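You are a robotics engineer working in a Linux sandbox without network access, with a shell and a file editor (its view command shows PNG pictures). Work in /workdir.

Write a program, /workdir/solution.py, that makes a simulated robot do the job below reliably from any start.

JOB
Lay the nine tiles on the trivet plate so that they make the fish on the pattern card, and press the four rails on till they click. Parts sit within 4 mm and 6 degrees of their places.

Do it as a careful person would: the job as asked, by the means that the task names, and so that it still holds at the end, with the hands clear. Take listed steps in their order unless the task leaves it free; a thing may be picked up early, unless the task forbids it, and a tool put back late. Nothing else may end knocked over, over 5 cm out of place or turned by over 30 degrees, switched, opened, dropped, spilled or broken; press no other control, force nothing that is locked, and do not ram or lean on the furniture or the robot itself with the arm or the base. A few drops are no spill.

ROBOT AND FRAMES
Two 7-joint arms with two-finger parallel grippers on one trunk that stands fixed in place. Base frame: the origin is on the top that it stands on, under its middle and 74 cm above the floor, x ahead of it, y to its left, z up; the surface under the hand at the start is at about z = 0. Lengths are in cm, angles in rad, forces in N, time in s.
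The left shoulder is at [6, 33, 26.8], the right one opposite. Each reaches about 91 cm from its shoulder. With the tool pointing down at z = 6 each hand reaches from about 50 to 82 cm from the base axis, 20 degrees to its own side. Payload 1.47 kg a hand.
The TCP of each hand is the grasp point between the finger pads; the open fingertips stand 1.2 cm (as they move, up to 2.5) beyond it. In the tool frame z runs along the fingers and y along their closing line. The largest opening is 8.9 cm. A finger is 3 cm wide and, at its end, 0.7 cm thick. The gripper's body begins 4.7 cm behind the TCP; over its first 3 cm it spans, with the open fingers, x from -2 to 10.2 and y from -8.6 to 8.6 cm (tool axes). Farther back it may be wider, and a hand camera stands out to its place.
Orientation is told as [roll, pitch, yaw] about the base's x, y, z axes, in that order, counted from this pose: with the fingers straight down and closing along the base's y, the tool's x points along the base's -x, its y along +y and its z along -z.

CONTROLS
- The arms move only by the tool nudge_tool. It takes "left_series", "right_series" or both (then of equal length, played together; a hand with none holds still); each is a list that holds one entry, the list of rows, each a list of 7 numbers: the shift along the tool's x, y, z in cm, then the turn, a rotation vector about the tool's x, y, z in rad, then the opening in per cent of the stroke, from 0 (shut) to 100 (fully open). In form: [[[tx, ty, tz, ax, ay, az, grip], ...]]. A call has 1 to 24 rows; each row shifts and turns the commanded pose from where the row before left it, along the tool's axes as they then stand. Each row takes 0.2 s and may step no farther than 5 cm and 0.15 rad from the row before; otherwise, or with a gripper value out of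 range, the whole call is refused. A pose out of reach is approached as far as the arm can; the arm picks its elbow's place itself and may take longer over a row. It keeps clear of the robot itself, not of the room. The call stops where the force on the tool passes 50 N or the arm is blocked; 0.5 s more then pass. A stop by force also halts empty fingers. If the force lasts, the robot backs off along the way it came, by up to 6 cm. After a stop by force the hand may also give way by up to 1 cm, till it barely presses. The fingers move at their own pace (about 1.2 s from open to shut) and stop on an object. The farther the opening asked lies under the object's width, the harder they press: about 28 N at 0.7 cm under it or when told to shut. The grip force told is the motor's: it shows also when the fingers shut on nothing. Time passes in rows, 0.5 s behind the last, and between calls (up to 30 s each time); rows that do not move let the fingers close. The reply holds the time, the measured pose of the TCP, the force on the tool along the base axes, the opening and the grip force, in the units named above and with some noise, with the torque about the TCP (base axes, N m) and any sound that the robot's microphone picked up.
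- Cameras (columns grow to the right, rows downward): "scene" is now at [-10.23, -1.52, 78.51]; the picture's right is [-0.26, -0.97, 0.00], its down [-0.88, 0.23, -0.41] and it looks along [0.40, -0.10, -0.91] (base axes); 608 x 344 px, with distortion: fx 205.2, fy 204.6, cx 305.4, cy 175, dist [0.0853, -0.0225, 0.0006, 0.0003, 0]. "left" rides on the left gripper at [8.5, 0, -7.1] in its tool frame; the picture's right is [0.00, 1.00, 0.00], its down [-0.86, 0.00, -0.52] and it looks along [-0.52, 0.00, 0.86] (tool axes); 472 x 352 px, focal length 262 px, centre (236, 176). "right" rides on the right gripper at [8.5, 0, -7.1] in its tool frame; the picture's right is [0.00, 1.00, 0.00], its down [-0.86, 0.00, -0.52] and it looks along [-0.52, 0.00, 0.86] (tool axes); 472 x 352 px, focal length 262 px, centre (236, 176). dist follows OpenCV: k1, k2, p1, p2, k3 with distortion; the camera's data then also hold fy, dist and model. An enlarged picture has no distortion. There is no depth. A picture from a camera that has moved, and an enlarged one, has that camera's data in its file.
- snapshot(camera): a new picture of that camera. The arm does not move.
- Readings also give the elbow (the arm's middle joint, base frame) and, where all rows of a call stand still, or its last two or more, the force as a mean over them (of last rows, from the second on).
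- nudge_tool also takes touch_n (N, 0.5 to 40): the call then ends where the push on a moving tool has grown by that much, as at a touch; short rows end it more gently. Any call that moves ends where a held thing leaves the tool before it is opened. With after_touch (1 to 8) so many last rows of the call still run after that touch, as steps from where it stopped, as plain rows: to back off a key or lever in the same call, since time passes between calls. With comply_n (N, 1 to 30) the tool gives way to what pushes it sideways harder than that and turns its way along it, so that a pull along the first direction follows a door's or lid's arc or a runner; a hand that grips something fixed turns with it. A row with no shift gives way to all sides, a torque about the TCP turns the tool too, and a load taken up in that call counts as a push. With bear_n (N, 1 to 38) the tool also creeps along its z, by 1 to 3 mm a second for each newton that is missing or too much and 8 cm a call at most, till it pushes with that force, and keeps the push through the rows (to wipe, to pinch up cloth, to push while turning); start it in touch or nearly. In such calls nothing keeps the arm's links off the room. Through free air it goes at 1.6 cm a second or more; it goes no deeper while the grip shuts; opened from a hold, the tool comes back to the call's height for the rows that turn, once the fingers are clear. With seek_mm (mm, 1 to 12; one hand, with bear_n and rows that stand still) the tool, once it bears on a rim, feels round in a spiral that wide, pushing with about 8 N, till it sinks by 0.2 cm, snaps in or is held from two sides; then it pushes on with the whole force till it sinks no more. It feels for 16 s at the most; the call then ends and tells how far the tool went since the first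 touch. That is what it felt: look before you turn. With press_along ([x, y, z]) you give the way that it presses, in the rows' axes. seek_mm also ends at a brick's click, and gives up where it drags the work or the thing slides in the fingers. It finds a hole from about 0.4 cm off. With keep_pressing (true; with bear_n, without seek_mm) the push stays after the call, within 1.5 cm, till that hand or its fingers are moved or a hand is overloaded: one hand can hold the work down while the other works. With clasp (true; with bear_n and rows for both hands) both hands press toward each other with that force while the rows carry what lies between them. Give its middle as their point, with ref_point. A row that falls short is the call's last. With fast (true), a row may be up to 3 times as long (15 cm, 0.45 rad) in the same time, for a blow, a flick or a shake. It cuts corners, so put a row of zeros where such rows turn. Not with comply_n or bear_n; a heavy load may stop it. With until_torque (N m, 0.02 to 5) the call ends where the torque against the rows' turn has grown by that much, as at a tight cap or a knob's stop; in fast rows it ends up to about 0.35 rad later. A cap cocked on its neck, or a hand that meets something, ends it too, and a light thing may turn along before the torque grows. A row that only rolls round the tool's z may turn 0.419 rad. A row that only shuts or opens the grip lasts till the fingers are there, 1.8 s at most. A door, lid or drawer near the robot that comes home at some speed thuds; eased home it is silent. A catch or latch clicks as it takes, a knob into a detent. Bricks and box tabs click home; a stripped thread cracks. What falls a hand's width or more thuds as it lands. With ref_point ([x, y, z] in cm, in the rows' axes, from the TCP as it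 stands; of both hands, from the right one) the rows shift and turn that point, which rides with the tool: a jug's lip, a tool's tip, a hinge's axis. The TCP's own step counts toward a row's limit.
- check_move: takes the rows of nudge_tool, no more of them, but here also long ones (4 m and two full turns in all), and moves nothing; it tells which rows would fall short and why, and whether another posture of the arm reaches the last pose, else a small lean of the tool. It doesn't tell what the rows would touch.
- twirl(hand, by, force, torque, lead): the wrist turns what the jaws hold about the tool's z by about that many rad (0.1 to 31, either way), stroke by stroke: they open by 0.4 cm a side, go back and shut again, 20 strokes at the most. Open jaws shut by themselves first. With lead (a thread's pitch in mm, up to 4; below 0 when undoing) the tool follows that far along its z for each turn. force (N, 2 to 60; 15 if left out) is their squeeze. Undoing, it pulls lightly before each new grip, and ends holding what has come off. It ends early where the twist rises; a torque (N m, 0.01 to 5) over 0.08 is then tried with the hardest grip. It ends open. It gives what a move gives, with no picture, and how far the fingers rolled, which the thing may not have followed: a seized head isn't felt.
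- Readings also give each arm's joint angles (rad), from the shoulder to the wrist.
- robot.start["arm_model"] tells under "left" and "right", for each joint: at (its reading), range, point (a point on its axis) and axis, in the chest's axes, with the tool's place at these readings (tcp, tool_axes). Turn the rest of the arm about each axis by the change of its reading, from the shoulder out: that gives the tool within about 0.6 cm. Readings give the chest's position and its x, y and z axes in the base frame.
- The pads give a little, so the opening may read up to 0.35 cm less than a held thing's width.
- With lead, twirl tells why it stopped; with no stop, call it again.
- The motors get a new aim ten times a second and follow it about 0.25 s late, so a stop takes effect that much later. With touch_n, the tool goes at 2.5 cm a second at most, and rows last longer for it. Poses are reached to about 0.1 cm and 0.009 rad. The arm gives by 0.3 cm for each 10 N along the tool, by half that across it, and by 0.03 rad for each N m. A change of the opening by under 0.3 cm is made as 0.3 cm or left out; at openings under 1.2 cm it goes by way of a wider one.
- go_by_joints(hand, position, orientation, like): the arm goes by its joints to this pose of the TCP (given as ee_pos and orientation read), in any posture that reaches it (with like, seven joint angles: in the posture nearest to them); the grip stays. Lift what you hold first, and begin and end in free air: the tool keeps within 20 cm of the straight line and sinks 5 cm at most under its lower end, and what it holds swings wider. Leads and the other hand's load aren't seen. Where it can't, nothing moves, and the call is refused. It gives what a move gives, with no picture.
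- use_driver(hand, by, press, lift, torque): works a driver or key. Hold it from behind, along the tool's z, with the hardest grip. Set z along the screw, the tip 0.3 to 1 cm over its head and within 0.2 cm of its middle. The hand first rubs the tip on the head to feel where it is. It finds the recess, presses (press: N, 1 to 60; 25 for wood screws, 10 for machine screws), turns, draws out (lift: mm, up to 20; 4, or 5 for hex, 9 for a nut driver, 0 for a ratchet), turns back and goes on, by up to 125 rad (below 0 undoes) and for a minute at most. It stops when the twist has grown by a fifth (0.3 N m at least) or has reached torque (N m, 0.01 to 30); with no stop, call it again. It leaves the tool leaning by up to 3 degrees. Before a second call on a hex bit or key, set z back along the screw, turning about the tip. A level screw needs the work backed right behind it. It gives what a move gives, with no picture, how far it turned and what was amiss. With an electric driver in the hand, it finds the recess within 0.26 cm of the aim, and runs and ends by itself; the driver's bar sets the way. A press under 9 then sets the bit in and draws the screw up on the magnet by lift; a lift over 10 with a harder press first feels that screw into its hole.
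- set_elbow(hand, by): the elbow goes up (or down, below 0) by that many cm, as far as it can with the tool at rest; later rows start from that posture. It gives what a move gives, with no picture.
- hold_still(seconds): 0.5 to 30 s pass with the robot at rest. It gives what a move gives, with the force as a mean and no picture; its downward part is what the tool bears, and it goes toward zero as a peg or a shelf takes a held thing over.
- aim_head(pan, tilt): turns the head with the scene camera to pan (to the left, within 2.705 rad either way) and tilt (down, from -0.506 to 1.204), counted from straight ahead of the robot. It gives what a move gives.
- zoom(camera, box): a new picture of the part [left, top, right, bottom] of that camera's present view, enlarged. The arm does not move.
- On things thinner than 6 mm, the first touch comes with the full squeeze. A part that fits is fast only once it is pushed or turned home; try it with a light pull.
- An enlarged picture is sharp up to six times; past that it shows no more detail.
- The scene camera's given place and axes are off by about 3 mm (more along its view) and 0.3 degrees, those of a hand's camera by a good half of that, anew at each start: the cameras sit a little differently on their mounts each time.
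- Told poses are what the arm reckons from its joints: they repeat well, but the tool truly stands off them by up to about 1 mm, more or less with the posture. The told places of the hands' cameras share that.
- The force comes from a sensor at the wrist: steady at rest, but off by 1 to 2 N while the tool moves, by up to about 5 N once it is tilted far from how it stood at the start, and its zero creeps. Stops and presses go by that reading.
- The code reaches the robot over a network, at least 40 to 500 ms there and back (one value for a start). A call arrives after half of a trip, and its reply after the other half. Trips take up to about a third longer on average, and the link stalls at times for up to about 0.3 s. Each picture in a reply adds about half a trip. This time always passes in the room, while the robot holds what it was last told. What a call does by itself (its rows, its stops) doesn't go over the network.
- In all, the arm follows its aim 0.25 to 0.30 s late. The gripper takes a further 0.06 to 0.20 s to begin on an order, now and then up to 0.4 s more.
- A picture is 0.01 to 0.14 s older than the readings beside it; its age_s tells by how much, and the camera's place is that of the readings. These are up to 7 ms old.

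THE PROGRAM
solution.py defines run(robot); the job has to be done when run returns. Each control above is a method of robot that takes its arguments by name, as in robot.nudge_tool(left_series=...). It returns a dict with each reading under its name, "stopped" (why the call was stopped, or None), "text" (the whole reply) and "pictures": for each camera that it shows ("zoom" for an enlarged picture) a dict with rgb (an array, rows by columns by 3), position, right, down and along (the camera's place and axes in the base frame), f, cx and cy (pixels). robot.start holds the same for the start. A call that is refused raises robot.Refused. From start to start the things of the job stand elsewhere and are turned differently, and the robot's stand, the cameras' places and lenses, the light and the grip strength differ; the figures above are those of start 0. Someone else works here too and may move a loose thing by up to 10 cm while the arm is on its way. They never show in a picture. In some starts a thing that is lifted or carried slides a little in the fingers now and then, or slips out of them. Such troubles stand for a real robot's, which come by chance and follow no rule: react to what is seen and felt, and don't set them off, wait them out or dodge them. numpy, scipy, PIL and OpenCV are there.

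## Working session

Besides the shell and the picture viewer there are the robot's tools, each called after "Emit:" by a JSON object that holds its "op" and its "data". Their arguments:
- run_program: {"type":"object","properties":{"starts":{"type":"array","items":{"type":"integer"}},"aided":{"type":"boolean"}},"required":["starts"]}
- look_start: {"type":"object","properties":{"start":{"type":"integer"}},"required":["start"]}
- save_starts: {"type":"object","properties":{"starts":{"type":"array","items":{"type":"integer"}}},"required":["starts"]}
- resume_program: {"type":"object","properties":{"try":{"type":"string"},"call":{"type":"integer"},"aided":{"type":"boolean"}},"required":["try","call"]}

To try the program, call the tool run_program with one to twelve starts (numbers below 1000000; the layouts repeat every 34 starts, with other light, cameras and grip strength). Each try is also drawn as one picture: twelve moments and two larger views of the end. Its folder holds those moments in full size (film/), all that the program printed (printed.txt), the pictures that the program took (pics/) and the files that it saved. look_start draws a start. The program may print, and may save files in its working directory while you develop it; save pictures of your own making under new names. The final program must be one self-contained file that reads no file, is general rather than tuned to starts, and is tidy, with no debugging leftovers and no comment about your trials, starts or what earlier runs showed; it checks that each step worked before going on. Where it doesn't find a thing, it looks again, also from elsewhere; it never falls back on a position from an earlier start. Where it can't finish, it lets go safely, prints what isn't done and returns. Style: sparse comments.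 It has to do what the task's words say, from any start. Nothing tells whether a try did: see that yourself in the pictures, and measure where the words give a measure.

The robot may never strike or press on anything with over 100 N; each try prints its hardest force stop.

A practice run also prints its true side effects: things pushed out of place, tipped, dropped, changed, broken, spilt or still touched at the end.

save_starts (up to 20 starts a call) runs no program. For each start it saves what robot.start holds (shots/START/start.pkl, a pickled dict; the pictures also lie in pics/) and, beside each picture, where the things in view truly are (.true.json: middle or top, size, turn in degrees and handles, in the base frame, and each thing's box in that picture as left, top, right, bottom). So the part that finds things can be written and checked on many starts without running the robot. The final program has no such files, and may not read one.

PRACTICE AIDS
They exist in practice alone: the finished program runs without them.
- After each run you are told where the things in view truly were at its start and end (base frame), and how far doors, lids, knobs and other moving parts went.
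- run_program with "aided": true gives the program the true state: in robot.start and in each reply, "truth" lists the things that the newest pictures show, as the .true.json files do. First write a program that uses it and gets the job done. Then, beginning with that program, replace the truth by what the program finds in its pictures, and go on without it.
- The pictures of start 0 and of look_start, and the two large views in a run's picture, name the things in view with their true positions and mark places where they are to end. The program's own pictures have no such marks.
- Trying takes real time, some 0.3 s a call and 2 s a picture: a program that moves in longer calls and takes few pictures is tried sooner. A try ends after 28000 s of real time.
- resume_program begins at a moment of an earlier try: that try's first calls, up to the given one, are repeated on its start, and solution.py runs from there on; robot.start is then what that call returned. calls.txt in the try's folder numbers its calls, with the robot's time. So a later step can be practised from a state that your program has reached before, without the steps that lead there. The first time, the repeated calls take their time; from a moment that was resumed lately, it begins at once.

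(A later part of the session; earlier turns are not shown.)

Emit:
{"op": "run_program", "data": {"starts": [102,104,86,92,103,107,108,85]}}

```text
start 102: the program ran to its end; ended at 977 s after 537 calls; force stops 0; side effects: none; picture: runs/032_start102/film.png
truly, at the start (base frame, cm): trivet plate middle [30.7, -26.0, 1.0], turned 136.0 degrees; sgraffito tile middle [50.3, -41.4, 0.6], turned 135.0 degrees; sgraffito tile middle [-6.6, -6.4, 0.6], turned 109.0 degrees; sgraffito tile middle [6.1, -9.2, 0.6], turned 139.0 degrees; sgraffito tile middle [59.5, -47.5, 0.6], turned 56.0 degrees; sgraffito tile middle [12.9, -19.7, 0.6], turned -97.0 degrees; sgraffito tile middle [49.1, -14.2, 0.6], turned 87.0 degrees; sgraffito tile middle [54.2, -33.3, 0.6], turned 93.0 degrees; sgraffito tile middle [23.0, -8.1, 0.6], turned -120.0 degrees; sgraffito tile middle [37.8, -2.9, 0.6], turned -107.0 degrees; long rail middle [14.5, 19.2, 0.6], turned 3.0 degrees; short rail middle [27.0, 7.9, 0.6], turned 102.0 degrees; long rail middle [63.7, -33.0, 0.6], turned -46.0 degrees; short rail middle [72.9, -22.8, 0.6], turned 140.0 degrees; pattern card middle [60.0, 3.4, 13.3], turned -45.0 degrees
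truly, at the end (base frame, cm): trivet plate middle [30.7, -26.0, 1.0], turned 136.0 degrees; sgraffito tile middle [32.1, -31.8, 1.5], turned 136.0 degrees; sgraffito tile middle [28.5, -28.2, 1.5], turned 136.0 degrees; sgraffito tile middle [24.9, -24.7, 1.5], turned 136.0 degrees; sgraffito tile middle [35.6, -28.2, 1.5], turned 136.0 degrees; sgraffito tile middle [32.0, -24.7, 1.5], turned 136.0 degrees; sgraffito tile middle [28.4, -21.2, 1.5], turned 136.0 degrees; sgraffito tile middle [39.1, -24.6, 1.5], turned 136.0 degrees; sgraffito tile middle [35.4, -21.0, 1.5], turned 136.0 degrees; sgraffito tile middle [31.8, -17.5, 1.5], turned 136.0 degrees; long rail middle [25.8, -31.0, 1.5], turned 136.0 degrees; short rail middle [25.6, -18.6, 1.5], turned 136.0 degrees; long rail middle [38.0, -18.4, 1.5], turned -44.0 degrees; short rail middle [38.2, -30.7, 1.5], turned 136.0 degrees
Setback: tile 2 is not where it was seen.
Setback: go_by_joints refused: it found no way there; nothing moved.
Setback: go_by_joints refused: it found no way there; nothing moved.
Setback: go_by_joints refused: it found no way there; nothing moved.
Setback: go_by_joints refused: it found no way there; nothing moved.
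Setback: go_by_joints refused: it found no way there; nothing moved.
Setback: go_by_joints refused: it found no way there; nothing moved.
Setback: go_by_joints refused: it found no way there; nothing moved.
Setback: go_by_joints refused: it found no way there; nothing moved.
Setback: go_by_joints refused: it found no way there; nothing moved.
Setback: go_by_joints refused: it found no way there; nothing moved.
Setback: go_by_joints refused: it found no way there; nothing moved.
Setback: go_by_joints refused: it found no way there; nothing moved.
Setback: a long rail is not in the fingers.
Setback: a long rail is not in the fingers.
The fish is laid and the four rails are pressed on.

start 104: the program ran to its end; ended at 987 s after 473 calls; force stops 0; side effects: none; picture: runs/032_start104/film.png
truly, at the start (base frame, cm): trivet plate middle [34.3, -20.4, 1.0], turned 91.0 degrees; sgraffito tile middle [32.8, -39.2, 0.6], turned -143.0 degrees; sgraffito tile middle [36.0, -3.1, 0.6], turned 29.0 degrees; sgraffito tile middle [25.6, -2.4, 0.6], turned 90.0 degrees; sgraffito tile middle [47.3, -37.6, 0.6], turned -109.0 degrees; sgraffito tile middle [47.6, 1.6, 0.6], turned -90.0 degrees; sgraffito tile middle [39.0, -47.1, 0.6], turned -87.0 degrees; sgraffito tile middle [14.7, -15.3, 0.6], turned 91.0 degrees; sgraffito tile middle [27.7, 10.7, 0.6], turned -84.0 degrees; sgraffito tile middle [17.7, 5.6, 0.6], turned -165.0 degrees; long rail middle [41.2, 21.8, 0.6], turned 52.0 degrees; short rail middle [49.8, -12.1, 0.6], turned 1.0 degrees; long rail middle [21.5, -45.1, 0.6], turned 90.0 degrees; short rail middle [57.2, -50.5, 0.6], turned -125.0 degrees; pattern card middle [64.4, -19.3, 13.3], turned -93.0 degrees
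truly, at the end (base frame, cm): trivet plate middle [34.3, -20.4, 1.0], turned 91.0 degrees; sgraffito tile middle [31.4, -25.5, 1.5], turned 91.0 degrees; sgraffito tile middle [31.3, -20.5, 1.5], turned 91.0 degrees; sgraffito tile middle [31.2, -15.5, 1.5], turned 91.0 degrees; sgraffito tile middle [36.4, -25.5, 1.5], turned 91.0 degrees; sgraffito tile middle [36.3, -20.5, 1.5], turned 91.0 degrees; sgraffito tile middle [36.2, -15.5, 1.5], turned 91.0 degrees; sgraffito tile middle [41.4, -25.3, 1.5], turned 91.0 degrees; sgraffito tile middle [41.3, -20.3, 1.5], turned 91.0 degrees; sgraffito tile middle [41.2, -15.3, 1.5], turned 91.0 degrees; long rail middle [27.4, -20.5, 1.5], turned 91.0 degrees; short rail middle [36.3, -29.1, 1.5], turned 91.0 degrees; long rail middle [44.9, -20.2, 1.5], turned 91.0 degrees; short rail middle [36.0, -11.6, 1.5], turned 91.0 degrees
The fish is laid and the four rails are pressed on.

start 86: the program ran to its end; ended at 661 s after 382 calls; force stops 0; side effects: none; picture: runs/032_start86/film.png
truly, at the start (base frame, cm): trivet plate middle [42.4, 16.3, 1.0], turned -133.0 degrees; sgraffito tile middle [26.2, 29.0, 0.6], turned 50.0 degrees; sgraffito tile middle [51.3, 42.7, 0.6], turned 96.0 degrees; sgraffito tile middle [74.4, 51.8, 0.6], turned 152.0 degrees; sgraffito tile middle [23.0, -2.9, 0.6], turned -130.0 degrees; sgraffito tile middle [46.2, 61.2, 0.6], turned -66.0 degrees; sgraffito tile middle [40.7, 38.0, 0.6], turned -131.0 degrees; sgraffito tile middle [15.0, 23.3, 0.6], turned 146.0 degrees; sgraffito tile middle [55.7, 53.7, 0.6], turned -43.0 degrees; sgraffito tile middle [53.4, 33.1, 0.6], turned 130.0 degrees; long rail middle [66.7, 36.5, 0.6], turned -136.0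 degrees; short rail middle [73.8, 28.6, 0.6], turned -106.0 degrees; long rail middle [27.1, 4.3, 0.6], turned 147.0 degrees; short rail middle [32.1, -17.7, 0.6], turned 11.0 degrees; pattern card middle [60.0, -3.4, 13.3], turned -135.0 degrees
truly, at the end (base frame, cm): trivet plate middle [42.4, 16.3, 1.0], turned -133.0 degrees; sgraffito tile middle [48.3, 17.8, 1.5], turned -133.0 degrees; sgraffito tile middle [44.8, 14.2, 1.5], turned -133.0 degrees; sgraffito tile middle [41.4, 10.5, 1.5], turned -133.0 degrees; sgraffito tile middle [44.6, 21.3, 1.5], turned -133.0 degrees; sgraffito tile middle [41.2, 17.7, 1.5], turned -133.0 degrees; sgraffito tile middle [37.7, 13.9, 1.5], turned -133.0 degrees; sgraffito tile middle [40.8, 24.7, 1.5], turned -133.0 degrees; sgraffito tile middle [37.4, 21.1, 1.5], turned -134.0 degrees; sgraffito tile middle [33.9, 17.4, 1.5], turned -133.0 degrees; long rail middle [47.4, 11.6, 1.5], turned -133.0 degrees; short rail middle [47.1, 23.9, 1.5], turned -133.0 degrees; long rail middle [34.7, 23.6, 1.5], turned -133.0 degrees; short rail middle [35.1, 11.2, 1.5], turned 47.0 degrees
The fish is laid and the four rails are pressed on.

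start 92: the program ran to its end; ended at 791 s after 452 calls; force stops 0; side effects: none; picture: runs/032_start92/film.png
truly, at the start (base frame, cm): trivet plate middle [42.5, -13.3, 1.0], turned 175.0 degrees; sgraffito tile middle [26.8, -34.2, 0.6], turned 5.0 degrees; sgraffito tile middle [23.4, -5.1, 0.6], turned -18.0 degrees; sgraffito tile middle [39.1, 31.2, 0.6], turned 104.0 degrees; sgraffito tile middle [25.7, -48.7, 0.6], turned -7.0 degrees; sgraffito tile middle [14.9, -11.0, 0.6], turned 88.0 degrees; sgraffito tile middle [34.3, 5.4, 0.6], turned 50.0 degrees; sgraffito tile middle [26.1, -20.3, 0.6], turned 179.0 degrees; sgraffito tile middle [27.9, 16.1, 0.6], turned 18.0 degrees; sgraffito tile middle [18.7, 15.3, 0.6], turned 105.0 degrees; long rail middle [43.6, 12.1, 0.6], turned -80.0 degrees; short rail middle [56.3, 18.0, 0.6], turned -81.0 degrees; long rail middle [39.3, -45.0, 0.6], turned -66.0 degrees; short rail middle [55.6, -38.4, 0.6], turned 155.0 degrees; pattern card middle [64.5, -7.9, 13.3], turned -90.0 degrees
truly, at the end (base frame, cm): trivet plate middle [42.5, -13.3, 1.0], turned 175.0 degrees; sgraffito tile middle [47.3, -17.0, 1.5], turned 175.0 degrees; sgraffito tile middle [42.3, -16.4, 1.5], turned 175.0 degrees; sgraffito tile middle [37.2, -15.9, 1.5], turned 174.0 degrees; sgraffito tile middle [47.7, -12.0, 1.5], turned 175.0 degrees; sgraffito tile middle [42.7, -11.3, 1.5], turned 175.0 degrees; sgraffito tile middle [37.7, -10.9, 1.5], turned 176.0 degrees; sgraffito tile middle [48.2, -7.0, 1.5], turned 175.0 degrees; sgraffito tile middle [43.2, -6.3, 1.5], turned 175.0 degrees; sgraffito tile middle [38.1, -5.9, 1.5], turned 176.0 degrees; long rail middle [43.5, -2.8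, 1.5], turned -5.0 degrees; short rail middle [33.9, -10.7, 1.5], turned -5.0 degrees; long rail middle [41.8, -20.2, 1.5], turned -6.0 degrees; short rail middle [51.4, -12.3, 1.5], turned 175.0 degrees
Setback: there is no room to push tile 7.
Setback: there is no room to push tile 7.
Setback: there is no room to push tile 7.
Setback: there is no room to push tile 7.
Setback: there is no room to push tile 7.
Setback: there is no room to push tile 7.
Setback: a short rail is not where it was seen.
The fish is laid and the four rails are pressed on.

start 103: the program ran to its end; ended at 651 s after 384 calls; force stops 0; side effects: none; picture: runs/032_start103/film.png
truly, at the start (base frame, cm): trivet plate middle [42.3, 13.6, 1.0], turned -133.0 degrees; sgraffito tile middle [20.2, 24.9, 0.6], turned 56.0 degrees; sgraffito tile middle [55.7, 28.3, 0.6], turned -160.0 degrees; sgraffito tile middle [62.2, 54.4, 0.6], turned 97.0 degrees; sgraffito tile middle [13.6, -0.8, 0.6], turned -6.0 degrees; sgraffito tile middle [47.1, 36.4, 0.6], turned 147.0 degrees; sgraffito tile middle [9.8, 21.8, 0.6], turned 1.0 degrees; sgraffito tile middle [32.4, -17.1, 0.6], turned -172.0 degrees; sgraffito tile middle [37.2, 40.6, 0.6], turned 39.0 degrees; sgraffito tile middle [46.7, 49.0, 0.6], turned -40.0 degrees; long rail middle [68.1, 49.9, 0.6], turned -132.0 degrees; short rail middle [72.1, 37.9, 0.6], turned 4.0 degrees; long rail middle [24.9, -5.3, 0.6], turned 53.0 degrees; short rail middle [33.6, -5.4, 0.6], turned -39.0 degrees; pattern card middle [60.4, -2.2, 13.3], turned -137.0 degrees
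truly, at the end (base frame, cm): trivet plate middle [42.3, 13.6, 1.0], turned -133.0 degrees; sgraffito tile middle [48.1, 15.1, 1.5], turned -133.0 degrees; sgraffito tile middle [44.7, 11.4, 1.5], turned -134.0 degrees; sgraffito tile middle [41.2, 7.8, 1.5], turned -133.0 degrees; sgraffito tile middle [44.5, 18.5, 1.5], turned -133.0 degrees; sgraffito tile middle [41.0, 14.8, 1.5], turned -133.0 degrees; sgraffito tile middle [37.6, 11.2, 1.5], turned -133.0 degrees; sgraffito tile middle [40.9, 22.0, 1.5], turned -133.0 degrees; sgraffito tile middle [37.4, 18.4, 1.5], turned -133.0 degrees; sgraffito tile middle [34.0, 14.7, 1.5], turned -133.0 degrees; long rail middle [47.4, 8.9, 1.5], turned -133.0 degrees; short rail middle [35.0, 8.5, 1.5], turned 47.0 degrees; long rail middle [34.6, 20.9, 1.5], turned 47.0 degrees; short rail middle [47.0, 21.2, 1.5], turned -133.0 degrees
Setback: tile 2 is not in the fingers.
Setback: tile 2 is not in the fingers.
The fish is laid and the four rails are pressed on.

start 107: the program ran to its end; ended at 676 s after 367 calls; force stops 0; side effects: none; picture: runs/032_start107/film.png
truly, at the start (base frame, cm): trivet plate middle [38.9, -19.3, 1.0], turned 172.0 degrees; sgraffito tile middle [24.4, -0.5, 0.6], turned -77.0 degrees; sgraffito tile middle [18.6, 8.2, 0.6], turned 117.0 degrees; sgraffito tile middle [16.3, -23.8, 0.6], turned 90.0 degrees; sgraffito tile middle [29.7, 18.6, 0.6], turned -178.0 degrees; sgraffito tile middle [29.7, -37.6, 0.6], turned -179.0 degrees; sgraffito tile middle [21.0, -15.1, 0.6], turned 111.0 degrees; sgraffito tile middle [33.4, 5.6, 0.6], turned -172.0 degrees; long rail middle [40.4, 8.1, 0.6], turned -89.0 degrees; short rail middle [46.0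, 9.5, 0.6], turned -3.0 degrees; long rail middle [42.0, -45.9, 0.6], turned -84.0 degrees; short rail middle [47.7, -42.3, 0.6], turned -5.0 degrees; pattern card middle [63.9, -19.1, 13.3], turned -92.0 degrees
truly, at the end (base frame, cm): trivet plate middle [38.9, -19.3, 1.0], turned 172.0 degrees; sgraffito tile middle [43.5, -23.1, 1.5], turned 172.0 degrees; sgraffito tile middle [38.5, -22.4, 1.5], turned 171.0 degrees; sgraffito tile middle [33.5, -21.7, 1.5], turned 172.0 degrees; sgraffito tile middle [44.2, -18.1, 1.5], turned 171.0 degrees; sgraffito tile middle [39.2, -17.5, 1.5], turned 171.0 degrees; sgraffito tile middle [34.3, -16.8, 1.5], turned 172.0 degrees; sgraffito tile middle [44.9, -13.2, 1.5], turned 172.0 degrees; sgraffito tile middle [40.0, -12.6, 1.5], turned 171.0 degrees; sgraffito tile middle [35.0, -11.8, 1.5], turned 172.0 degrees; long rail middle [40.5, -8.8, 1.5], turned -9.0 degrees; short rail middle [30.6, -16.2, 1.5], turned -9.0 degrees; long rail middle [37.9, -26.1, 1.5], turned -8.0 degrees; short rail middle [47.9, -18.8, 1.5], turned -8.0 degrees
Setback: tile 6 is not in the fingers.
The fish is laid and the four rails are pressed on.

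start 108: the program ran to its end; ended at 853 s after 486 calls; force stops 0; side effects: none; picture: runs/032_start108/film.png
truly, at the start (base frame, cm): trivet plate middle [37.7, -18.0, 1.0], turned -45.0 degrees; sgraffito tile middle [35.1, -51.0, 0.6], turned 153.0 degrees; sgraffito tile middle [24.7, -6.4, 0.6], turned 40.0 degrees; sgraffito tile middle [16.0, 0.6, 0.6], turned 129.0 degrees; sgraffito tile middle [51.4, -33.0, 0.6], turned 90.0 degrees; sgraffito tile middle [13.9, -12.5, 0.6], turned 37.0 degrees; sgraffito tile middle [59.7, -16.2, 0.6], turned -76.0 degrees; sgraffito tile middle [68.1, -25.0, 0.6], turned -116.0 degrees; sgraffito tile middle [6.8, -21.1, 0.6], turned 28.0 degrees; sgraffito tile middle [20.0, -29.6, 0.6], turned -136.0 degrees; long rail middle [27.1, 1.8, 0.6], turned -40.0 degrees; short rail middle [35.5, 11.0, 0.6], turned 115.0 degrees; long rail middle [67.0, -39.8, 0.6], turned -52.0 degrees; short rail middle [50.4, -5.3, 0.6], turned -128.0 degrees; pattern card middle [64.2, 0.5, 13.3], turned -44.0 degrees
truly, at the end (base frame, cm): trivet plate middle [37.7, -18.0, 1.0], turned -45.0 degrees; sgraffito tile middle [36.5, -12.1, 1.5], turned -44.0 degrees; sgraffito tile middle [40.1, -15.7, 1.5], turned -45.0 degrees; sgraffito tile middle [43.6, -19.3, 1.5], turned -45.0 degrees; sgraffito tile middle [32.9, -15.7, 1.5], turned -44.0 degrees; sgraffito tile middle [36.5, -19.2, 1.5], turned -45.0 degrees; sgraffito tile middle [40.0, -22.9, 1.5], turned -44.0 degrees; sgraffito tile middle [29.3, -19.3, 1.5], turned -44.0 degrees; sgraffito tile middle [33.0, -22.8, 1.5], turned -45.0 degrees; sgraffito tile middle [36.4, -26.5, 1.5], turned -45.0 degrees; long rail middle [30.3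, -25.5, 1.5], turned -45.0 degrees; short rail middle [42.7, -25.5, 1.5], turned 135.0 degrees; long rail middle [42.6, -13.1, 1.5], turned -45.0 degrees; short rail middle [30.3, -13.2, 1.5], turned -45.0 degrees
Setback: the plate is not where it was seen.
Setback: tile 8 is not in the fingers.
The fish is laid and the four rails are pressed on.

start 85: the program ran to its end; ended at 700 s after 363 calls; force stops 0; side effects: none; picture: runs/032_start85/film.png
truly, at the start (base frame, cm): trivet plate middle [30.5, -9.2, 1.0], turned -137.0 degrees; sgraffito tile middle [15.9, -20.7, 0.6], turned 38.0 degrees; sgraffito tile middle [12.6, 3.4, 0.6], turned -109.0 degrees; sgraffito tile middle [25.4, -26.2, 0.6], turned -105.0 degrees; sgraffito tile middle [45.8, -29.4, 0.6], turned -73.0 degrees; sgraffito tile middle [2.2, -18.8, 0.6], turned 66.0 degrees; sgraffito tile middle [59.2, -35.2, 0.6], turned 124.0 degrees; sgraffito tile middle [48.3, -41.3, 0.6], turned -118.0 degrees; sgraffito tile middle [-4.6, 11.8, 0.6], turned -156.0 degrees; sgraffito tile middle [35.8, 7.5, 0.6], turned 32.0 degrees; long rail middle [18.2, 12.5, 0.6], turned -45.0 degrees; short rail middle [29.9, 25.6, 0.6], turned 111.0 degrees; long rail middle [34.8, -41.0, 0.6], turned -53.0 degrees; short rail middle [56.7, -20.2, 0.6], turned -139.0 degrees; pattern card middle [55.5, 10.5, 13.3], turned -45.0 degrees
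truly, at the end (base frame, cm): trivet plate middle [30.5, -9.2, 1.0], turned -137.0 degrees; sgraffito tile middle [36.4, -8.0, 1.5], turned -137.0 degrees; sgraffito tile middle [32.8, -11.5, 1.5], turned -137.0 degrees; sgraffito tile middle [29.2, -15.0, 1.5], turned -137.0 degrees; sgraffito tile middle [32.9, -4.4, 1.5], turned -136.0 degrees; sgraffito tile middle [29.3, -7.9, 1.5], turned -137.0 degrees; sgraffito tile middle [25.6, -11.4, 1.5], turned -137.0 degrees; sgraffito tile middle [29.5, -0.8, 1.5], turned -136.0 degrees; sgraffito tile middle [25.8, -4.3, 1.5], turned -137.0 degrees; sgraffito tile middle [22.2, -7.7, 1.5], turned -137.0 degrees; long rail middle [23.3, -1.6, 1.5], turned 44.0 degrees; short rail middle [22.9, -13.9, 1.5], turned -137.0 degrees; long rail middle [35.3, -14.3, 1.5], turned 44.0 degrees; short rail middle [35.6, -1.9, 1.5], turned -137.0 degrees
The fish is laid and the four rails are pressed on.
```

```bash
cd /workdir && for s in 104 86 92 103 108 102 107 85; do echo == $s; grep -n "DEV CENTRE" runs/032_start$s/dev.log; grep "DEV chart" runs/032_start$s/dev.log | tail -1; done; echo; grep -v "DEV heard" runs/032_start104/dev.log | tail -42 | cut -c1-330; grep "DEV mount" runs/032_start104/dev.log
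```

```text
== 104
164:DEV CENTRE 5 [2.  0.3] [-0.2 -0.1] [-1.9, -0.8, 5.9] None
167:DEV CENTRE 4 [2.1 0.6] [-0.2 -0.1] [-1.1, -0.3, 6.5] None
170:DEV CENTRE 5 [1.7 0.3] [-0.5 -0.3] [-0.8, -0.3, 6.7] None
173:DEV CENTRE 5 [2.1 0.6] [-0.2 -0.1] [-1.2, -0.7, 6.7] None
176:DEV CENTRE 4 [2.  0.5] [-0.4 -0.1] [-1.0, -0.1, 6.1] None
179:DEV CENTRE 4 [2.  0.5] [0. 0.] [-0.4, -1.7, 5.3] None
182:DEV CENTRE 3 [1.6 0.7] [-0.5 -0.2] [-0.6, -1.0, 5.4] None
DEV chart 3:[-1.9 -0.6  0.1] 1:[-0.5 -0.2  0.1] 2:[-0.1  0.1 -0.1] 4:[-1.5 -0.4  0.2] 8:[ 0.1 -0.9  0.1] 7:[-0.2 -0.9 -0.2] None:[-0.5  1.3  0.1] None:[-0.   1.8  0.1] 5:[-1.2 -0.5  0.1] 0:[-0.9 -0.5  0.2] None:[-0.1  1.2  0.1] 6:[-0.4 -0.8  0. ] None:[-0.1  0.7 -0. ]
== 86
148:DEV CENTRE 2 [1.8 1.5] [0.5 1.5] [0.0, 2.0, 5.9] None
151:DEV CENTRE 5 [1.9 1. ] [1.  1.7] [1.8, 2.1, 6.0] None
DEV chart 3:[-1.5  0.6 -0.1] 0:[-1.5  0.8 -0.2] 8:[-0.3 -1.   0. ] 5:[-0.2 -0.   0. ] None:[-0.3 -0.4  0.4] None:[-0.2 -0.6 -0.1] 1:[-1.4  0.1 -0.1] 7:[-0.4 -0.8 -0.4] 4:[-1.5  0.  -0. ] 6:[-0.4 -0.5 -0.1] None:[-0.3 -0.4  0.1] 2:[-1.   0.8  0.1] None:[-0.1  0.1 -0. ]
== 92
182:DEV CENTRE 1 [-0.1  2.1] [-0.5  0.1] [-1.1, 2.3, 6.5] None
185:DEV CENTRE 1 [0.3 1.9] [-0.3 -0. ] [-1.2, 2.2, 6.4] None
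188:DEV CENTRE 1 [0.4 1.7] [-0.2 -0. ] [-1.6, 2.0, 6.5] None
DEV chart 0:[-0.7  0.7  0. ] 6:[-0.  -0.3  0.3] 1:[-0.5 -1.  -0. ] 5:[ 1.  -1.1  1.4] 8:[ 1.3 -1.3  1.1] 7:[ 0.2 -1.7 -0.1] 2:[ 1.1 -0.6 -0. ] None:[ 1.1 -0.3  0. ] 3:[-0.5  0.3  0.3] None:[0.6 0.1 0.2] None:[0.9 1.1 0.2] 4:[-0.1 -1.7  0.1] None:[ 0.4  0.4 -0. ]
== 103
DEV chart 6:[-1.5 -0.2 -0.2] 0:[-0.7  0.5 -0.1] 4:[-0.   0.1 -0. ] None:[-0.6 -0.5 -0.1] None:[-0.  -1.3 -0.2] 7:[-1.3 -0.4 -0.4] 8:[-0.6 -0.9 -0.2] 2:[ 0.3  0.  -0. ] 3:[-0.3  0.3 -0. ] 5:[ 0.3 -0.2  0. ] None:[ 0.4 -0.5 -0.1] None:[-0.1  0.4  0.1] 1:[-0.3  0.6 -0.4]
== 108
191:DEV CENTRE 4 [2.  1.3] [1.6 1.4] [-3.4, 1.0, 7.0] None
194:DEV CENTRE 7 [1.9 1.1] [1.6 2.2] [-3.7, 1.6, 7.6] None
197:DEV CENTRE 6 [1.9 0.2] [0.5 0.9] [-4.1, 1.0, 8.1] None
200:DEV CENTRE 3 [ 1.9 -0.1] [1.  0.7] [-2.9, 1.9, 6.5] None
DEV chart 3:[-1.6  0.4  0.2] 8:[-0.  -1.5  0.1] 5:[-0.3 -0.7  0.5] 1:[-0.1  0.9 -0. ] None:[ 0.1 -0.5 -0.1] None:[-1.3 -0.8 -0.5] None:[-0.1 -1.4  0.5] 0:[-1.5  0.9  0.4] 4:[-0.9  0.7 -0.1] 2:[ 0.3 -0.1  0.1] 6:[-2.  -0.4  0.4] None:[-0.2  0.5 -0. ] 7:[-0.4  0.3  0. ]
== 102
DEV chart 6:[-1.   0.4  0.1] 5:[-0.4  0.   0.1] 7:[-0.   0.1 -0.6] 8:[ 0.4 -0.1  0.2] None:[-0.2  1.4  0.2] 3:[-1.2  0.4  0.4] 0:[-0.9  0.4  0.3] 4:[-1.   0.4 -0.2] 2:[0.4 0.1 0.2] None:[-0.4  1.2 -0.1] 1:[-0.   0.3 -0.1] None:[-0.1  0.5 -0.2] None:[0.1 1.8 0.3]
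== 107
DEV chart 3:[-0.4 -0.5 -0. ] 7:[-0.2  0.2 -0.1] 1:[-0.3  0.5 -0.2] 8:[0.1 0.3 0.1] 2:[0.  0.7 0.1] 4:[-0.2  0.4 -0.1] None:[-0.2  0.3  0. ] None:[ 0.1 -0.4 -0.2] 0:[-0.5 -0.2  0.1] None:[-0.2  0.4  0. ] None:[0.1 1.2 0.1] 6:[-0.4 -0.7  0.2] 5:[-0.1  0.6  0.1]
== 85
DEV chart 5:[ 0.9  0.1 -0.3] 3:[-0.4 -0.3  0.1] 2:[-0.5  0.3 -0.3] 8:[ 0.  -0.7 -0.2] None:[ 0.2 -0.1  0. ] None:[-0.1  0.   0.1] 6:[-0.3 -0.4  0.1] None:[0.4 0.8 0.3] 0:[-1.1 -0.2 -0. ] 4:[ 0.2 -0.2 -0. ] 1:[-0.9 -0.2 -0.1] 7:[-0.3 -0.2 -0.1] None:[ 0.3 -0.6  0.1]

DEV chart 3:[-2.  1.  0.] 1:[-0.5 -0.3  0.1] 2:[-0.2 -0.1  0. ] 4:[-1.8 -0.6  0. ] 8:[ 0.2 -0.7  0.1] 7:[-0.  -0.8  0.1] None:[-1.3  1.2  0.7] 5:[-1.6 -0.4  0.1] 0:[-0.9  1.4  0.2] None:[1.  1.4 0. ] 6:[-0.5 -0.6 -0.5] None:[-0.   0.6  0. ]
DEV plate [-0.2 -1.   0. ] [ 4. 38.] 14 -0.05
DEV PUSH tile 1 right [0. 1.] excess 0.14 aim -0.02 -0.3 2.8 room 0.48 cam out False
DEV pushed [ 0.3 -0.3] -0.03 None [-1.0, 0.2, 0.2]
DEV plate [0.2 1.  0.1] [ 4. 40.] 42 0.01
DEV chart 3:[-2.1 -0.7 -0. ] 1:[-0.4  0.  -0.1] 2:[-0.1 -0.1 -0.2] 4:[-1.7 -0.6  0.2] 8:[ 0.2 -0.5 -0. ] 7:[-0.  -0.8  0.1] None:[-1.3  1.6  0.6] 5:[-1.5 -0.3  0. ] 0:[-0.7 -0.7 -0.1] None:[ 0.9  1.4 -0. ] 6:[-0.5 -0.8 -0.1] None:[-0.1  0.8 -0. ]
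DEV plan a long rail [41.2 21.7  1.2] ('left', 1.4, 7.8, 0) t 767.5
DEV refind [-0.14  0.11  0.  ] 0.0 [0. 0.]
DEV gripped 2.11 27.9 [0.04 0.04 0.04] depth 0.66
DEV plate [-0.7  0.3 -0.4] [29.  0.] 20 -0.02
DEV held 0.97 [ 0.02 -0.06 -0.  ] [0.3 0.2 0.1] [-2.   0.3]
DEV lowered 1.2 0.1 0 0
DEV plate [-0.  -0.1 -0.1] [28.  0.] 21 -0.02
DEV held 1.0 [-0.08  0.05  0.  ] [-0.1 -0.3 -0. ] [-1.5 -0.1]
DEV lowered 0.99 0.1 0.07 0
DEV press 8 0.1 0.09 [-0.8, 0.9, 6.3] None
DEV press 16 0.1 0.08 [-1.7, 1.1, 13.2] None
DEV press 24 0.1 -0.04 [-1.7, 2.2, 20.5] snap
DEV plate [0.8 0.6 0.1] [0. 0.] 44 0.01
DEV chart 3:[-2.1 -0.7 -0.1] 1:[-0.4 -0.2  0. ] 2:[ 0.  -0.  -0.1] 4:[-1.8 -0.6  0.2] 8:[ 0.2 -0.5 -0. ] 7:[-0.1 -0.7  0.1] None:[-0.5  1.3  0. ] None:[0.1 1.8 0.1] 5:[-1.4 -0.3  0. ] 0:[-0.8 -0.6 -0. ] None:[ 0.1  1.1 -0. ] 6:[-0.5 -0.8 -0.1] None:[-0.1  0.6 -0.1]
DEV CENTRE 5 [2.  0.3] [-0.2 -0.1] [-1.9, -0.8, 5.9] None
DEV plate [-0.1 -0.1 -0. ] [0. 0.] 44 0.01
DEV chart 3:[-2.2 -0.7  0. ] 1:[-0.4 -0.2  0.1] 2:[ 0.  -0.  -0.1] 4:[-2.1 -0.6  0. ] 8:[ 0.1 -0.7  0.1] 7:[-0.1 -0.7  0. ] None:[-0.4  1.3  0. ] None:[0.1 1.8 0.1] 5:[-1.1 -0.3  0. ] 0:[-0.8 -0.6  0. ] None:[ 0.   1.1 -0. ] 6:[-0.4 -0.7 -0. ] None:[-0.1  0.7 -0.1]
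DEV CENTRE 4 [2.1 0.6] [-0.2 -0.1] [-1.1, -0.3, 6.5] None
DEV plate [-0.  0.  0.] [0. 0.] 44 -0.01
DEV chart 3:[-2.2 -0.7  0.1] 1:[-0.4 -0.2  0.1] 2:[-0.  -0.  -0.1] 4:[-1.5 -0.5  0.3] 8:[ 0.1 -0.7  0.1] 7:[-0.1 -0.7 -0. ] None:[-0.5  1.3  0. ] None:[0.1 1.7 0. ] 5:[-1.1 -0.3  0.1] 0:[-0.8 -0.6  0.1] None:[ 0.   1.1 -0. ] 6:[-0.4 -0.7 -0. ] None:[-0.2  0.7 -0.1]
DEV CENTRE 5 [1.7 0.3] [-0.5 -0.3] [-0.8, -0.3, 6.7] None
DEV plate [-0.2 -0.2 -0. ] [0. 0.] 44 0.01
DEV chart 3:[-2.2 -0.6  0.1] 1:[-0.4 -0.1  0.1] 2:[ 0.   0.1 -0.1] 4:[-2.  -0.5  0.1] 8:[ 0.2 -0.8  0.1] 7:[-0.1 -0.8 -0.1] None:[-0.4  1.3  0.1] None:[0.  1.8 0.1] 5:[-1.5 -0.6  0.1] 0:[-0.8 -0.5  0.1] None:[-0.   1.3  0. ] 6:[-0.3 -0.7 -0. ] None:[ 0.   0.7 -0.1]
DEV CENTRE 5 [2.1 0.6] [-0.2 -0.1] [-1.2, -0.7, 6.7] None
DEV plate [ 0.1 -0.1  0. ] [0. 0.] 44 0.02
DEV chart 3:[-2.2 -0.6  0.1] 1:[-0.4 -0.2  0.1] 2:[-0.1  0.  -0. ] 4:[-2.  -0.5  0.1] 8:[ 0.2 -0.8  0.1] 7:[-0.1 -0.9 -0.2] None:[-0.4  1.3  0.1] None:[0.  1.8 0.1] 5:[-1.4 -0.5  0.1] 0:[-0.8 -0.5  0.1] None:[ 0.1  1.2 -0.1] 6:[-0.3 -0.7  0. ] None:[-0.   0.8 -0.1]
DEV CENTRE 4 [2.  0.5] [-0.4 -0.1] [-1.0, -0.1, 6.1] None
DEV plate [-0.1  0.3 -0. ] [0. 0.] 44 -0.01
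DEV chart 3:[-2.1 -0.6  0.1] 1:[-0.4 -0.2  0.1] 2:[-0.   0.1 -0.1] 4:[-2.  -0.5  0.1] 8:[ 0.2 -0.9  0.1] 7:[-0.1 -0.9 -0.2] None:[-0.4  1.3  0. ] None:[0.  1.8 0.1] 5:[-1.4 -0.5  0.1] 0:[-0.8 -0.5  0.1] None:[-0.1  1.3  0.1] 6:[-0.3 -0.7  0. ] None:[-0.   0.8 -0.1]
DEV CENTRE 4 [2.  0.5] [0. 0.] [-0.4, -1.7, 5.3] None
DEV plate [ 0.2 -0.1  0. ] [0. 0.] 44 -0.02
DEV chart 3:[-2.2 -0.7  0.1] 1:[-0.4 -0.2  0.1] 2:[-0.1  0.  -0. ] 4:[-1.5 -0.4  0.2] 8:[ 0.1 -0.9  0. ] 7:[-0.2 -0.9 -0.2] None:[-0.4  1.3  0.1] None:[0.  1.8 0.1] 5:[-1.2 -0.5  0.1] 0:[-0.8 -0.5  0.2] None:[-0.1  1.3 -0. ] 6:[-0.4 -0.7  0. ] None:[-0.1  0.8 -0. ]
DEV CENTRE 3 [1.6 0.7] [-0.5 -0.2] [-0.6, -1.0, 5.4] None
DEV plate [-0.  0. -0.] [0. 0.] 44 -0.02
DEV chart 3:[-1.9 -0.6  0.1] 1:[-0.5 -0.2  0.1] 2:[-0.1  0.1 -0.1] 4:[-1.5 -0.4  0.2] 8:[ 0.1 -0.9  0.1] 7:[-0.2 -0.9 -0.2] None:[-0.5  1.3  0.1] None:[-0.   1.8  0.1] 5:[-1.2 -0.5  0.1] 0:[-0.9 -0.5  0.2] None:[-0.1  1.2  0.1] 6:[-0.4 -0.8  0. ] None:[-0.1  0.7 -0. ]
The fish is laid and the four rails are pressed on.
DEV mount right 4 [-0.0251  0.0945 -0.1213 -0.0007 -0.0031 -0.0004] [ 36.214 -20.332   1.586]
DEV mount left 3 [ 0.1206 -0.0683 -0.2289  0.0013 -0.0009  0.0003] [ 36.063 -20.335   1.58 ]
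```

```bash
cd /workdir && sed -n 1,75p runs/032_start102/dev.log | cut -c1-220
```

```text
DEV head survey 13 True lacks [] [0, 1, 1, 0]
DEV plan tile 5 [ 12.7 -19.7   1.2] ('left', 0.9, 3.4, 0) t 18.1
DEV mount left 3 [ 1.127e-01 -1.650e-02 -3.057e-01  9.000e-04 -1.000e-04  0.000e+00] [ 31.919 -24.651   2.376]
DEV refind [0.26 0.02 0.  ] 0.0 [0. 0.]
DEV gripped 4.99 27.2 [-0.02 -0.03 -0.03] depth 0.93
DEV plate [ 0.7 -0.  -0.1] [27. 52.] 0 -0.03
DEV held 0.94 [ 0.01 -0.    0.04] [ 0.2  0.  -0. ] [0.9 0.5]
DEV lowered -0.02
DEV plate [-0.7 -0.2  0.1] [121.  96.] 4 0.01
DEV chart 4:[ 0.5 -0.2  0.3]
DEV plan tile 2 [-6.8 -6.4  1.2] None t 79.2
DEV STAGING [ 45. -33.   5.] left 10.8 -0.2 0.5 [-1.1  0.   1.8]
DEV DRAG tile 2 [ 2.1 -5.1] left 0.4 [ 0.47  0.23 -0.85]
Setback: tile 2 is not where it was seen.
DEV SETBACK tile 2 is not where it was seen 88.3 
DEV REFUSED left [ 2.22 -0.24  0.42  1.28  0.11  2.08  0.38] [ 2.93  0.41 -0.87  1.84 -0.25  1.15  1.88] [-13. -15.  20.] 2
DEV REFUSED left [ 2.22 -0.24  0.42  1.28  0.11  2.08  0.38] [ 2.57  0.08 -0.22  1.56 -0.07  1.61  1.13] [-26.  -2.  36.] 1
DEV REFUSED left [ 2.31 -0.08  0.18  1.43  0.02  1.84  0.74] [ 2.57  0.08 -0.22  1.56 -0.07  1.61  1.13] [-26.  -2.  36.] 0
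Setback: go_by_joints refused: it found no way there; nothing moved.
DEV SETBACK go_by_joints refused: it found no way there; nothing moved 109.4 
DEV REFUSED left [ 2.31 -0.08  0.18  1.43  0.02  1.84  0.74] [ 2.93  0.41 -0.87  1.84 -0.25  1.15  1.88] [-13. -15.  20.] 2
DEV REFUSED left [ 2.31 -0.08  0.18  1.43  0.02  1.84  0.74] [ 2.62  0.16 -0.35  1.63 -0.11  1.5   1.31] [-24.  -6.  30.] 1
DEV REFUSED left [ 2.31 -0.08  0.18  1.43  0.02  1.84  0.74] [ 2.46  0.04 -0.08  1.53 -0.04  1.67  1.03] [-26.   1.  38.] 0
Setback: go_by_joints refused: it found no way there; nothing moved.
DEV SETBACK go_by_joints refused: it found no way there; nothing moved 109.4 
DEV REFUSED left [ 2.31 -0.08  0.18  1.43  0.02  1.84  0.74] [ 2.93  0.41 -0.87  1.84 -0.25  1.15  1.88] [-13. -15.  20.] 2
DEV REFUSED left [ 2.31 -0.08  0.18  1.43  0.02  1.84  0.74] [ 2.62  0.16 -0.35  1.63 -0.11  1.5   1.31] [-24.  -6.  30.] 1
DEV REFUSED left [ 2.31 -0.08  0.18  1.43  0.02  1.84  0.74] [ 2.46  0.04 -0.08  1.53 -0.04  1.67  1.03] [-26.   1.  38.] 0
Setback: go_by_joints refused: it found no way there; nothing moved.
DEV SETBACK go_by_joints refused: it found no way there; nothing moved 109.4 
DEV REFUSED left [ 2.31 -0.08  0.18  1.43  0.02  1.84  0.74] [ 2.93  0.41 -0.87  1.84 -0.25  1.15  1.88] [-13. -15.  20.] 2
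DEV REFUSED left [ 2.31 -0.08  0.18  1.43  0.02  1.84  0.74] [ 2.62  0.16 -0.35  1.63 -0.11  1.5   1.31] [-24.  -6.  30.] 1
DEV REFUSED left [ 2.31 -0.08  0.18  1.43  0.02  1.84  0.74] [ 2.46  0.04 -0.08  1.53 -0.04  1.67  1.03] [-26.   1.  38.] 0
Setback: go_by_joints refused: it found no way there; nothing moved.
DEV SETBACK go_by_joints refused: it found no way there; nothing moved 109.4 
DEV REFUSED left [ 2.31 -0.08  0.18  1.43  0.02  1.84  0.74] [ 2.93  0.41 -0.87  1.84 -0.25  1.15  1.88] [-13. -15.  20.] 2
DEV REFUSED left [ 2.31 -0.08  0.18  1.43  0.02  1.84  0.74] [ 2.62  0.16 -0.35  1.63 -0.11  1.5   1.31] [-24.  -6.  30.] 1
DEV REFUSED left [ 2.31 -0.08  0.18  1.43  0.02  1.84  0.74] [ 2.46  0.04 -0.08  1.53 -0.04  1.67  1.03] [-26.   1.  38.] 0
Setback: go_by_joints refused: it found no way there; nothing moved.
DEV SETBACK go_by_joints refused: it found no way there; nothing moved 109.4 
DEV REFUSED left [ 2.31 -0.08  0.18  1.43  0.02  1.84  0.74] [ 2.93  0.41 -0.87  1.84 -0.25  1.15  1.88] [-13. -15.  20.] 2
DEV REFUSED left [ 2.31 -0.08  0.18  1.43  0.02  1.84  0.74] [ 2.62  0.16 -0.35  1.63 -0.11  1.5   1.31] [-24.  -6.  30.] 1
DEV REFUSED left [ 2.31 -0.08  0.18  1.43  0.02  1.84  0.74] [ 2.46  0.04 -0.08  1.53 -0.04  1.67  1.03] [-26.   1.  38.] 0
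Setback: go_by_joints refused: it found no way there; nothing moved.
DEV SETBACK go_by_joints refused: it found no way there; nothing moved 109.4 
DEV REFUSED left [ 2.31 -0.08  0.18  1.43  0.02  1.84  0.74] [ 2.93  0.41 -0.87  1.84 -0.25  1.15  1.88] [-13. -15.  20.] 2
DEV REFUSED left [ 2.31 -0.08  0.18  1.43  0.02  1.84  0.74] [ 2.62  0.16 -0.35  1.63 -0.11  1.5   1.31] [-24.  -6.  30.] 1
DEV REFUSED left [ 2.31 -0.08  0.18  1.43  0.02  1.84  0.74] [ 2.46  0.04 -0.08  1.53 -0.04  1.67  1.03] [-26.   1.  38.] 0
Setback: go_by_joints refused: it found no way there; nothing moved.
DEV SETBACK go_by_joints refused: it found no way there; nothing moved 109.4 
DEV REFUSED left [ 2.31 -0.08  0.18  1.43  0.02  1.84  0.74] [ 2.93  0.41 -0.87  1.84 -0.25  1.15  1.88] [-13. -15.  20.] 2
DEV REFUSED left [ 2.31 -0.08  0.18  1.43  0.02  1.84  0.74] [ 2.62  0.16 -0.35  1.63 -0.11  1.5   1.31] [-24.  -6.  30.] 1
DEV REFUSED left [ 2.31 -0.08  0.18  1.43  0.02  1.84  0.74] [ 2.46  0.04 -0.08  1.53 -0.04  1.67  1.03] [-26.   1.  38.] 0
Setback: go_by_joints refused: it found no way there; nothing moved.
DEV SETBACK go_by_joints refused: it found no way there; nothing moved 109.4 
DEV REFUSED left [ 2.31 -0.08  0.18  1.43  0.02  1.84  0.74] [ 2.93  0.41 -0.87  1.84 -0.25  1.15  1.88] [-13. -15.  20.] 2
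DEV REFUSED left [ 2.31 -0.08  0.18  1.43  0.02  1.84  0.74] [ 2.62  0.16 -0.35  1.63 -0.11  1.5   1.31] [-24.  -6.  30.] 1
DEV REFUSED left [ 2.31 -0.08  0.18  1.43  0.02  1.84  0.74] [ 2.46  0.04 -0.08  1.53 -0.04  1.67  1.03] [-26.   1.  38.] 0
Setback: go_by_joints refused: it found no way there; nothing moved.
DEV SETBACK go_by_joints refused: it found no way there; nothing moved 109.4 
DEV REFUSED left [ 2.31 -0.08  0.18  1.43  0.02  1.84  0.74] [ 2.93  0.41 -0.87  1.84 -0.25  1.15  1.88] [-13. -15.  20.] 2
DEV REFUSED left [ 2.31 -0.08  0.18  1.43  0.02  1.84  0.74] [ 2.62  0.16 -0.35  1.63 -0.11  1.5   1.31] [-24.  -6.  30.] 1
DEV REFUSED left [ 2.31 -0.08  0.18  1.43  0.02  1.84  0.74] [ 2.46  0.04 -0.08  1.53 -0.04  1.67  1.03] [-26.   1.  38.] 0
Setback: go_by_joints refused: it found no way there; nothing moved.
DEV SETBACK go_by_joints refused: it found no way there; nothing moved 109.4 
DEV REFUSED left [ 2.31 -0.08  0.18  1.43  0.02  1.84  0.74] [ 2.93  0.41 -0.87  1.84 -0.25  1.15  1.88] [-13. -15.  20.] 2
DEV REFUSED left [ 2.31 -0.08  0.18  1.43  0.02  1.84  0.74] [ 2.62  0.16 -0.35  1.63 -0.11  1.5   1.31] [-24.  -6.  30.] 1
DEV REFUSED left [ 2.31 -0.08  0.18  1.43  0.02  1.84  0.74] [ 2.46  0.04 -0.08  1.53 -0.04  1.67  1.03] [-26.   1.  38.] 0
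Setback: go_by_joints refused: it found no way there; nothing moved.
DEV SETBACK go_by_joints refused: it found no way there; nothing moved 109.4 
DEV REFUSED left [ 2.31 -0.08  0.18  1.43  0.02  1.84  0.74] [ 2.93  0.41 -0.87  1.84 -0.25  1.15  1.88] [-13. -15.  20.] 2
DEV REFUSED left [ 2.31 -0.08  0.18  1.43  0.02  1.84  0.74] [ 2.62  0.16 -0.35  1.63 -0.11  1.5   1.31] [-24.  -6.  30.] 1
DEV REFUSED left [ 2.31 -0.08  0.18  1.43  0.02  1.84  0.74] [ 2.46  0.04 -0.08  1.53 -0.04  1.67  1.03] [-26.   1.  38.] 0
Setback: go_by_joints refused: it found no way there; nothing moved.
DEV SETBACK go_by_joints refused: it found no way there; nothing moved 109.4 
```

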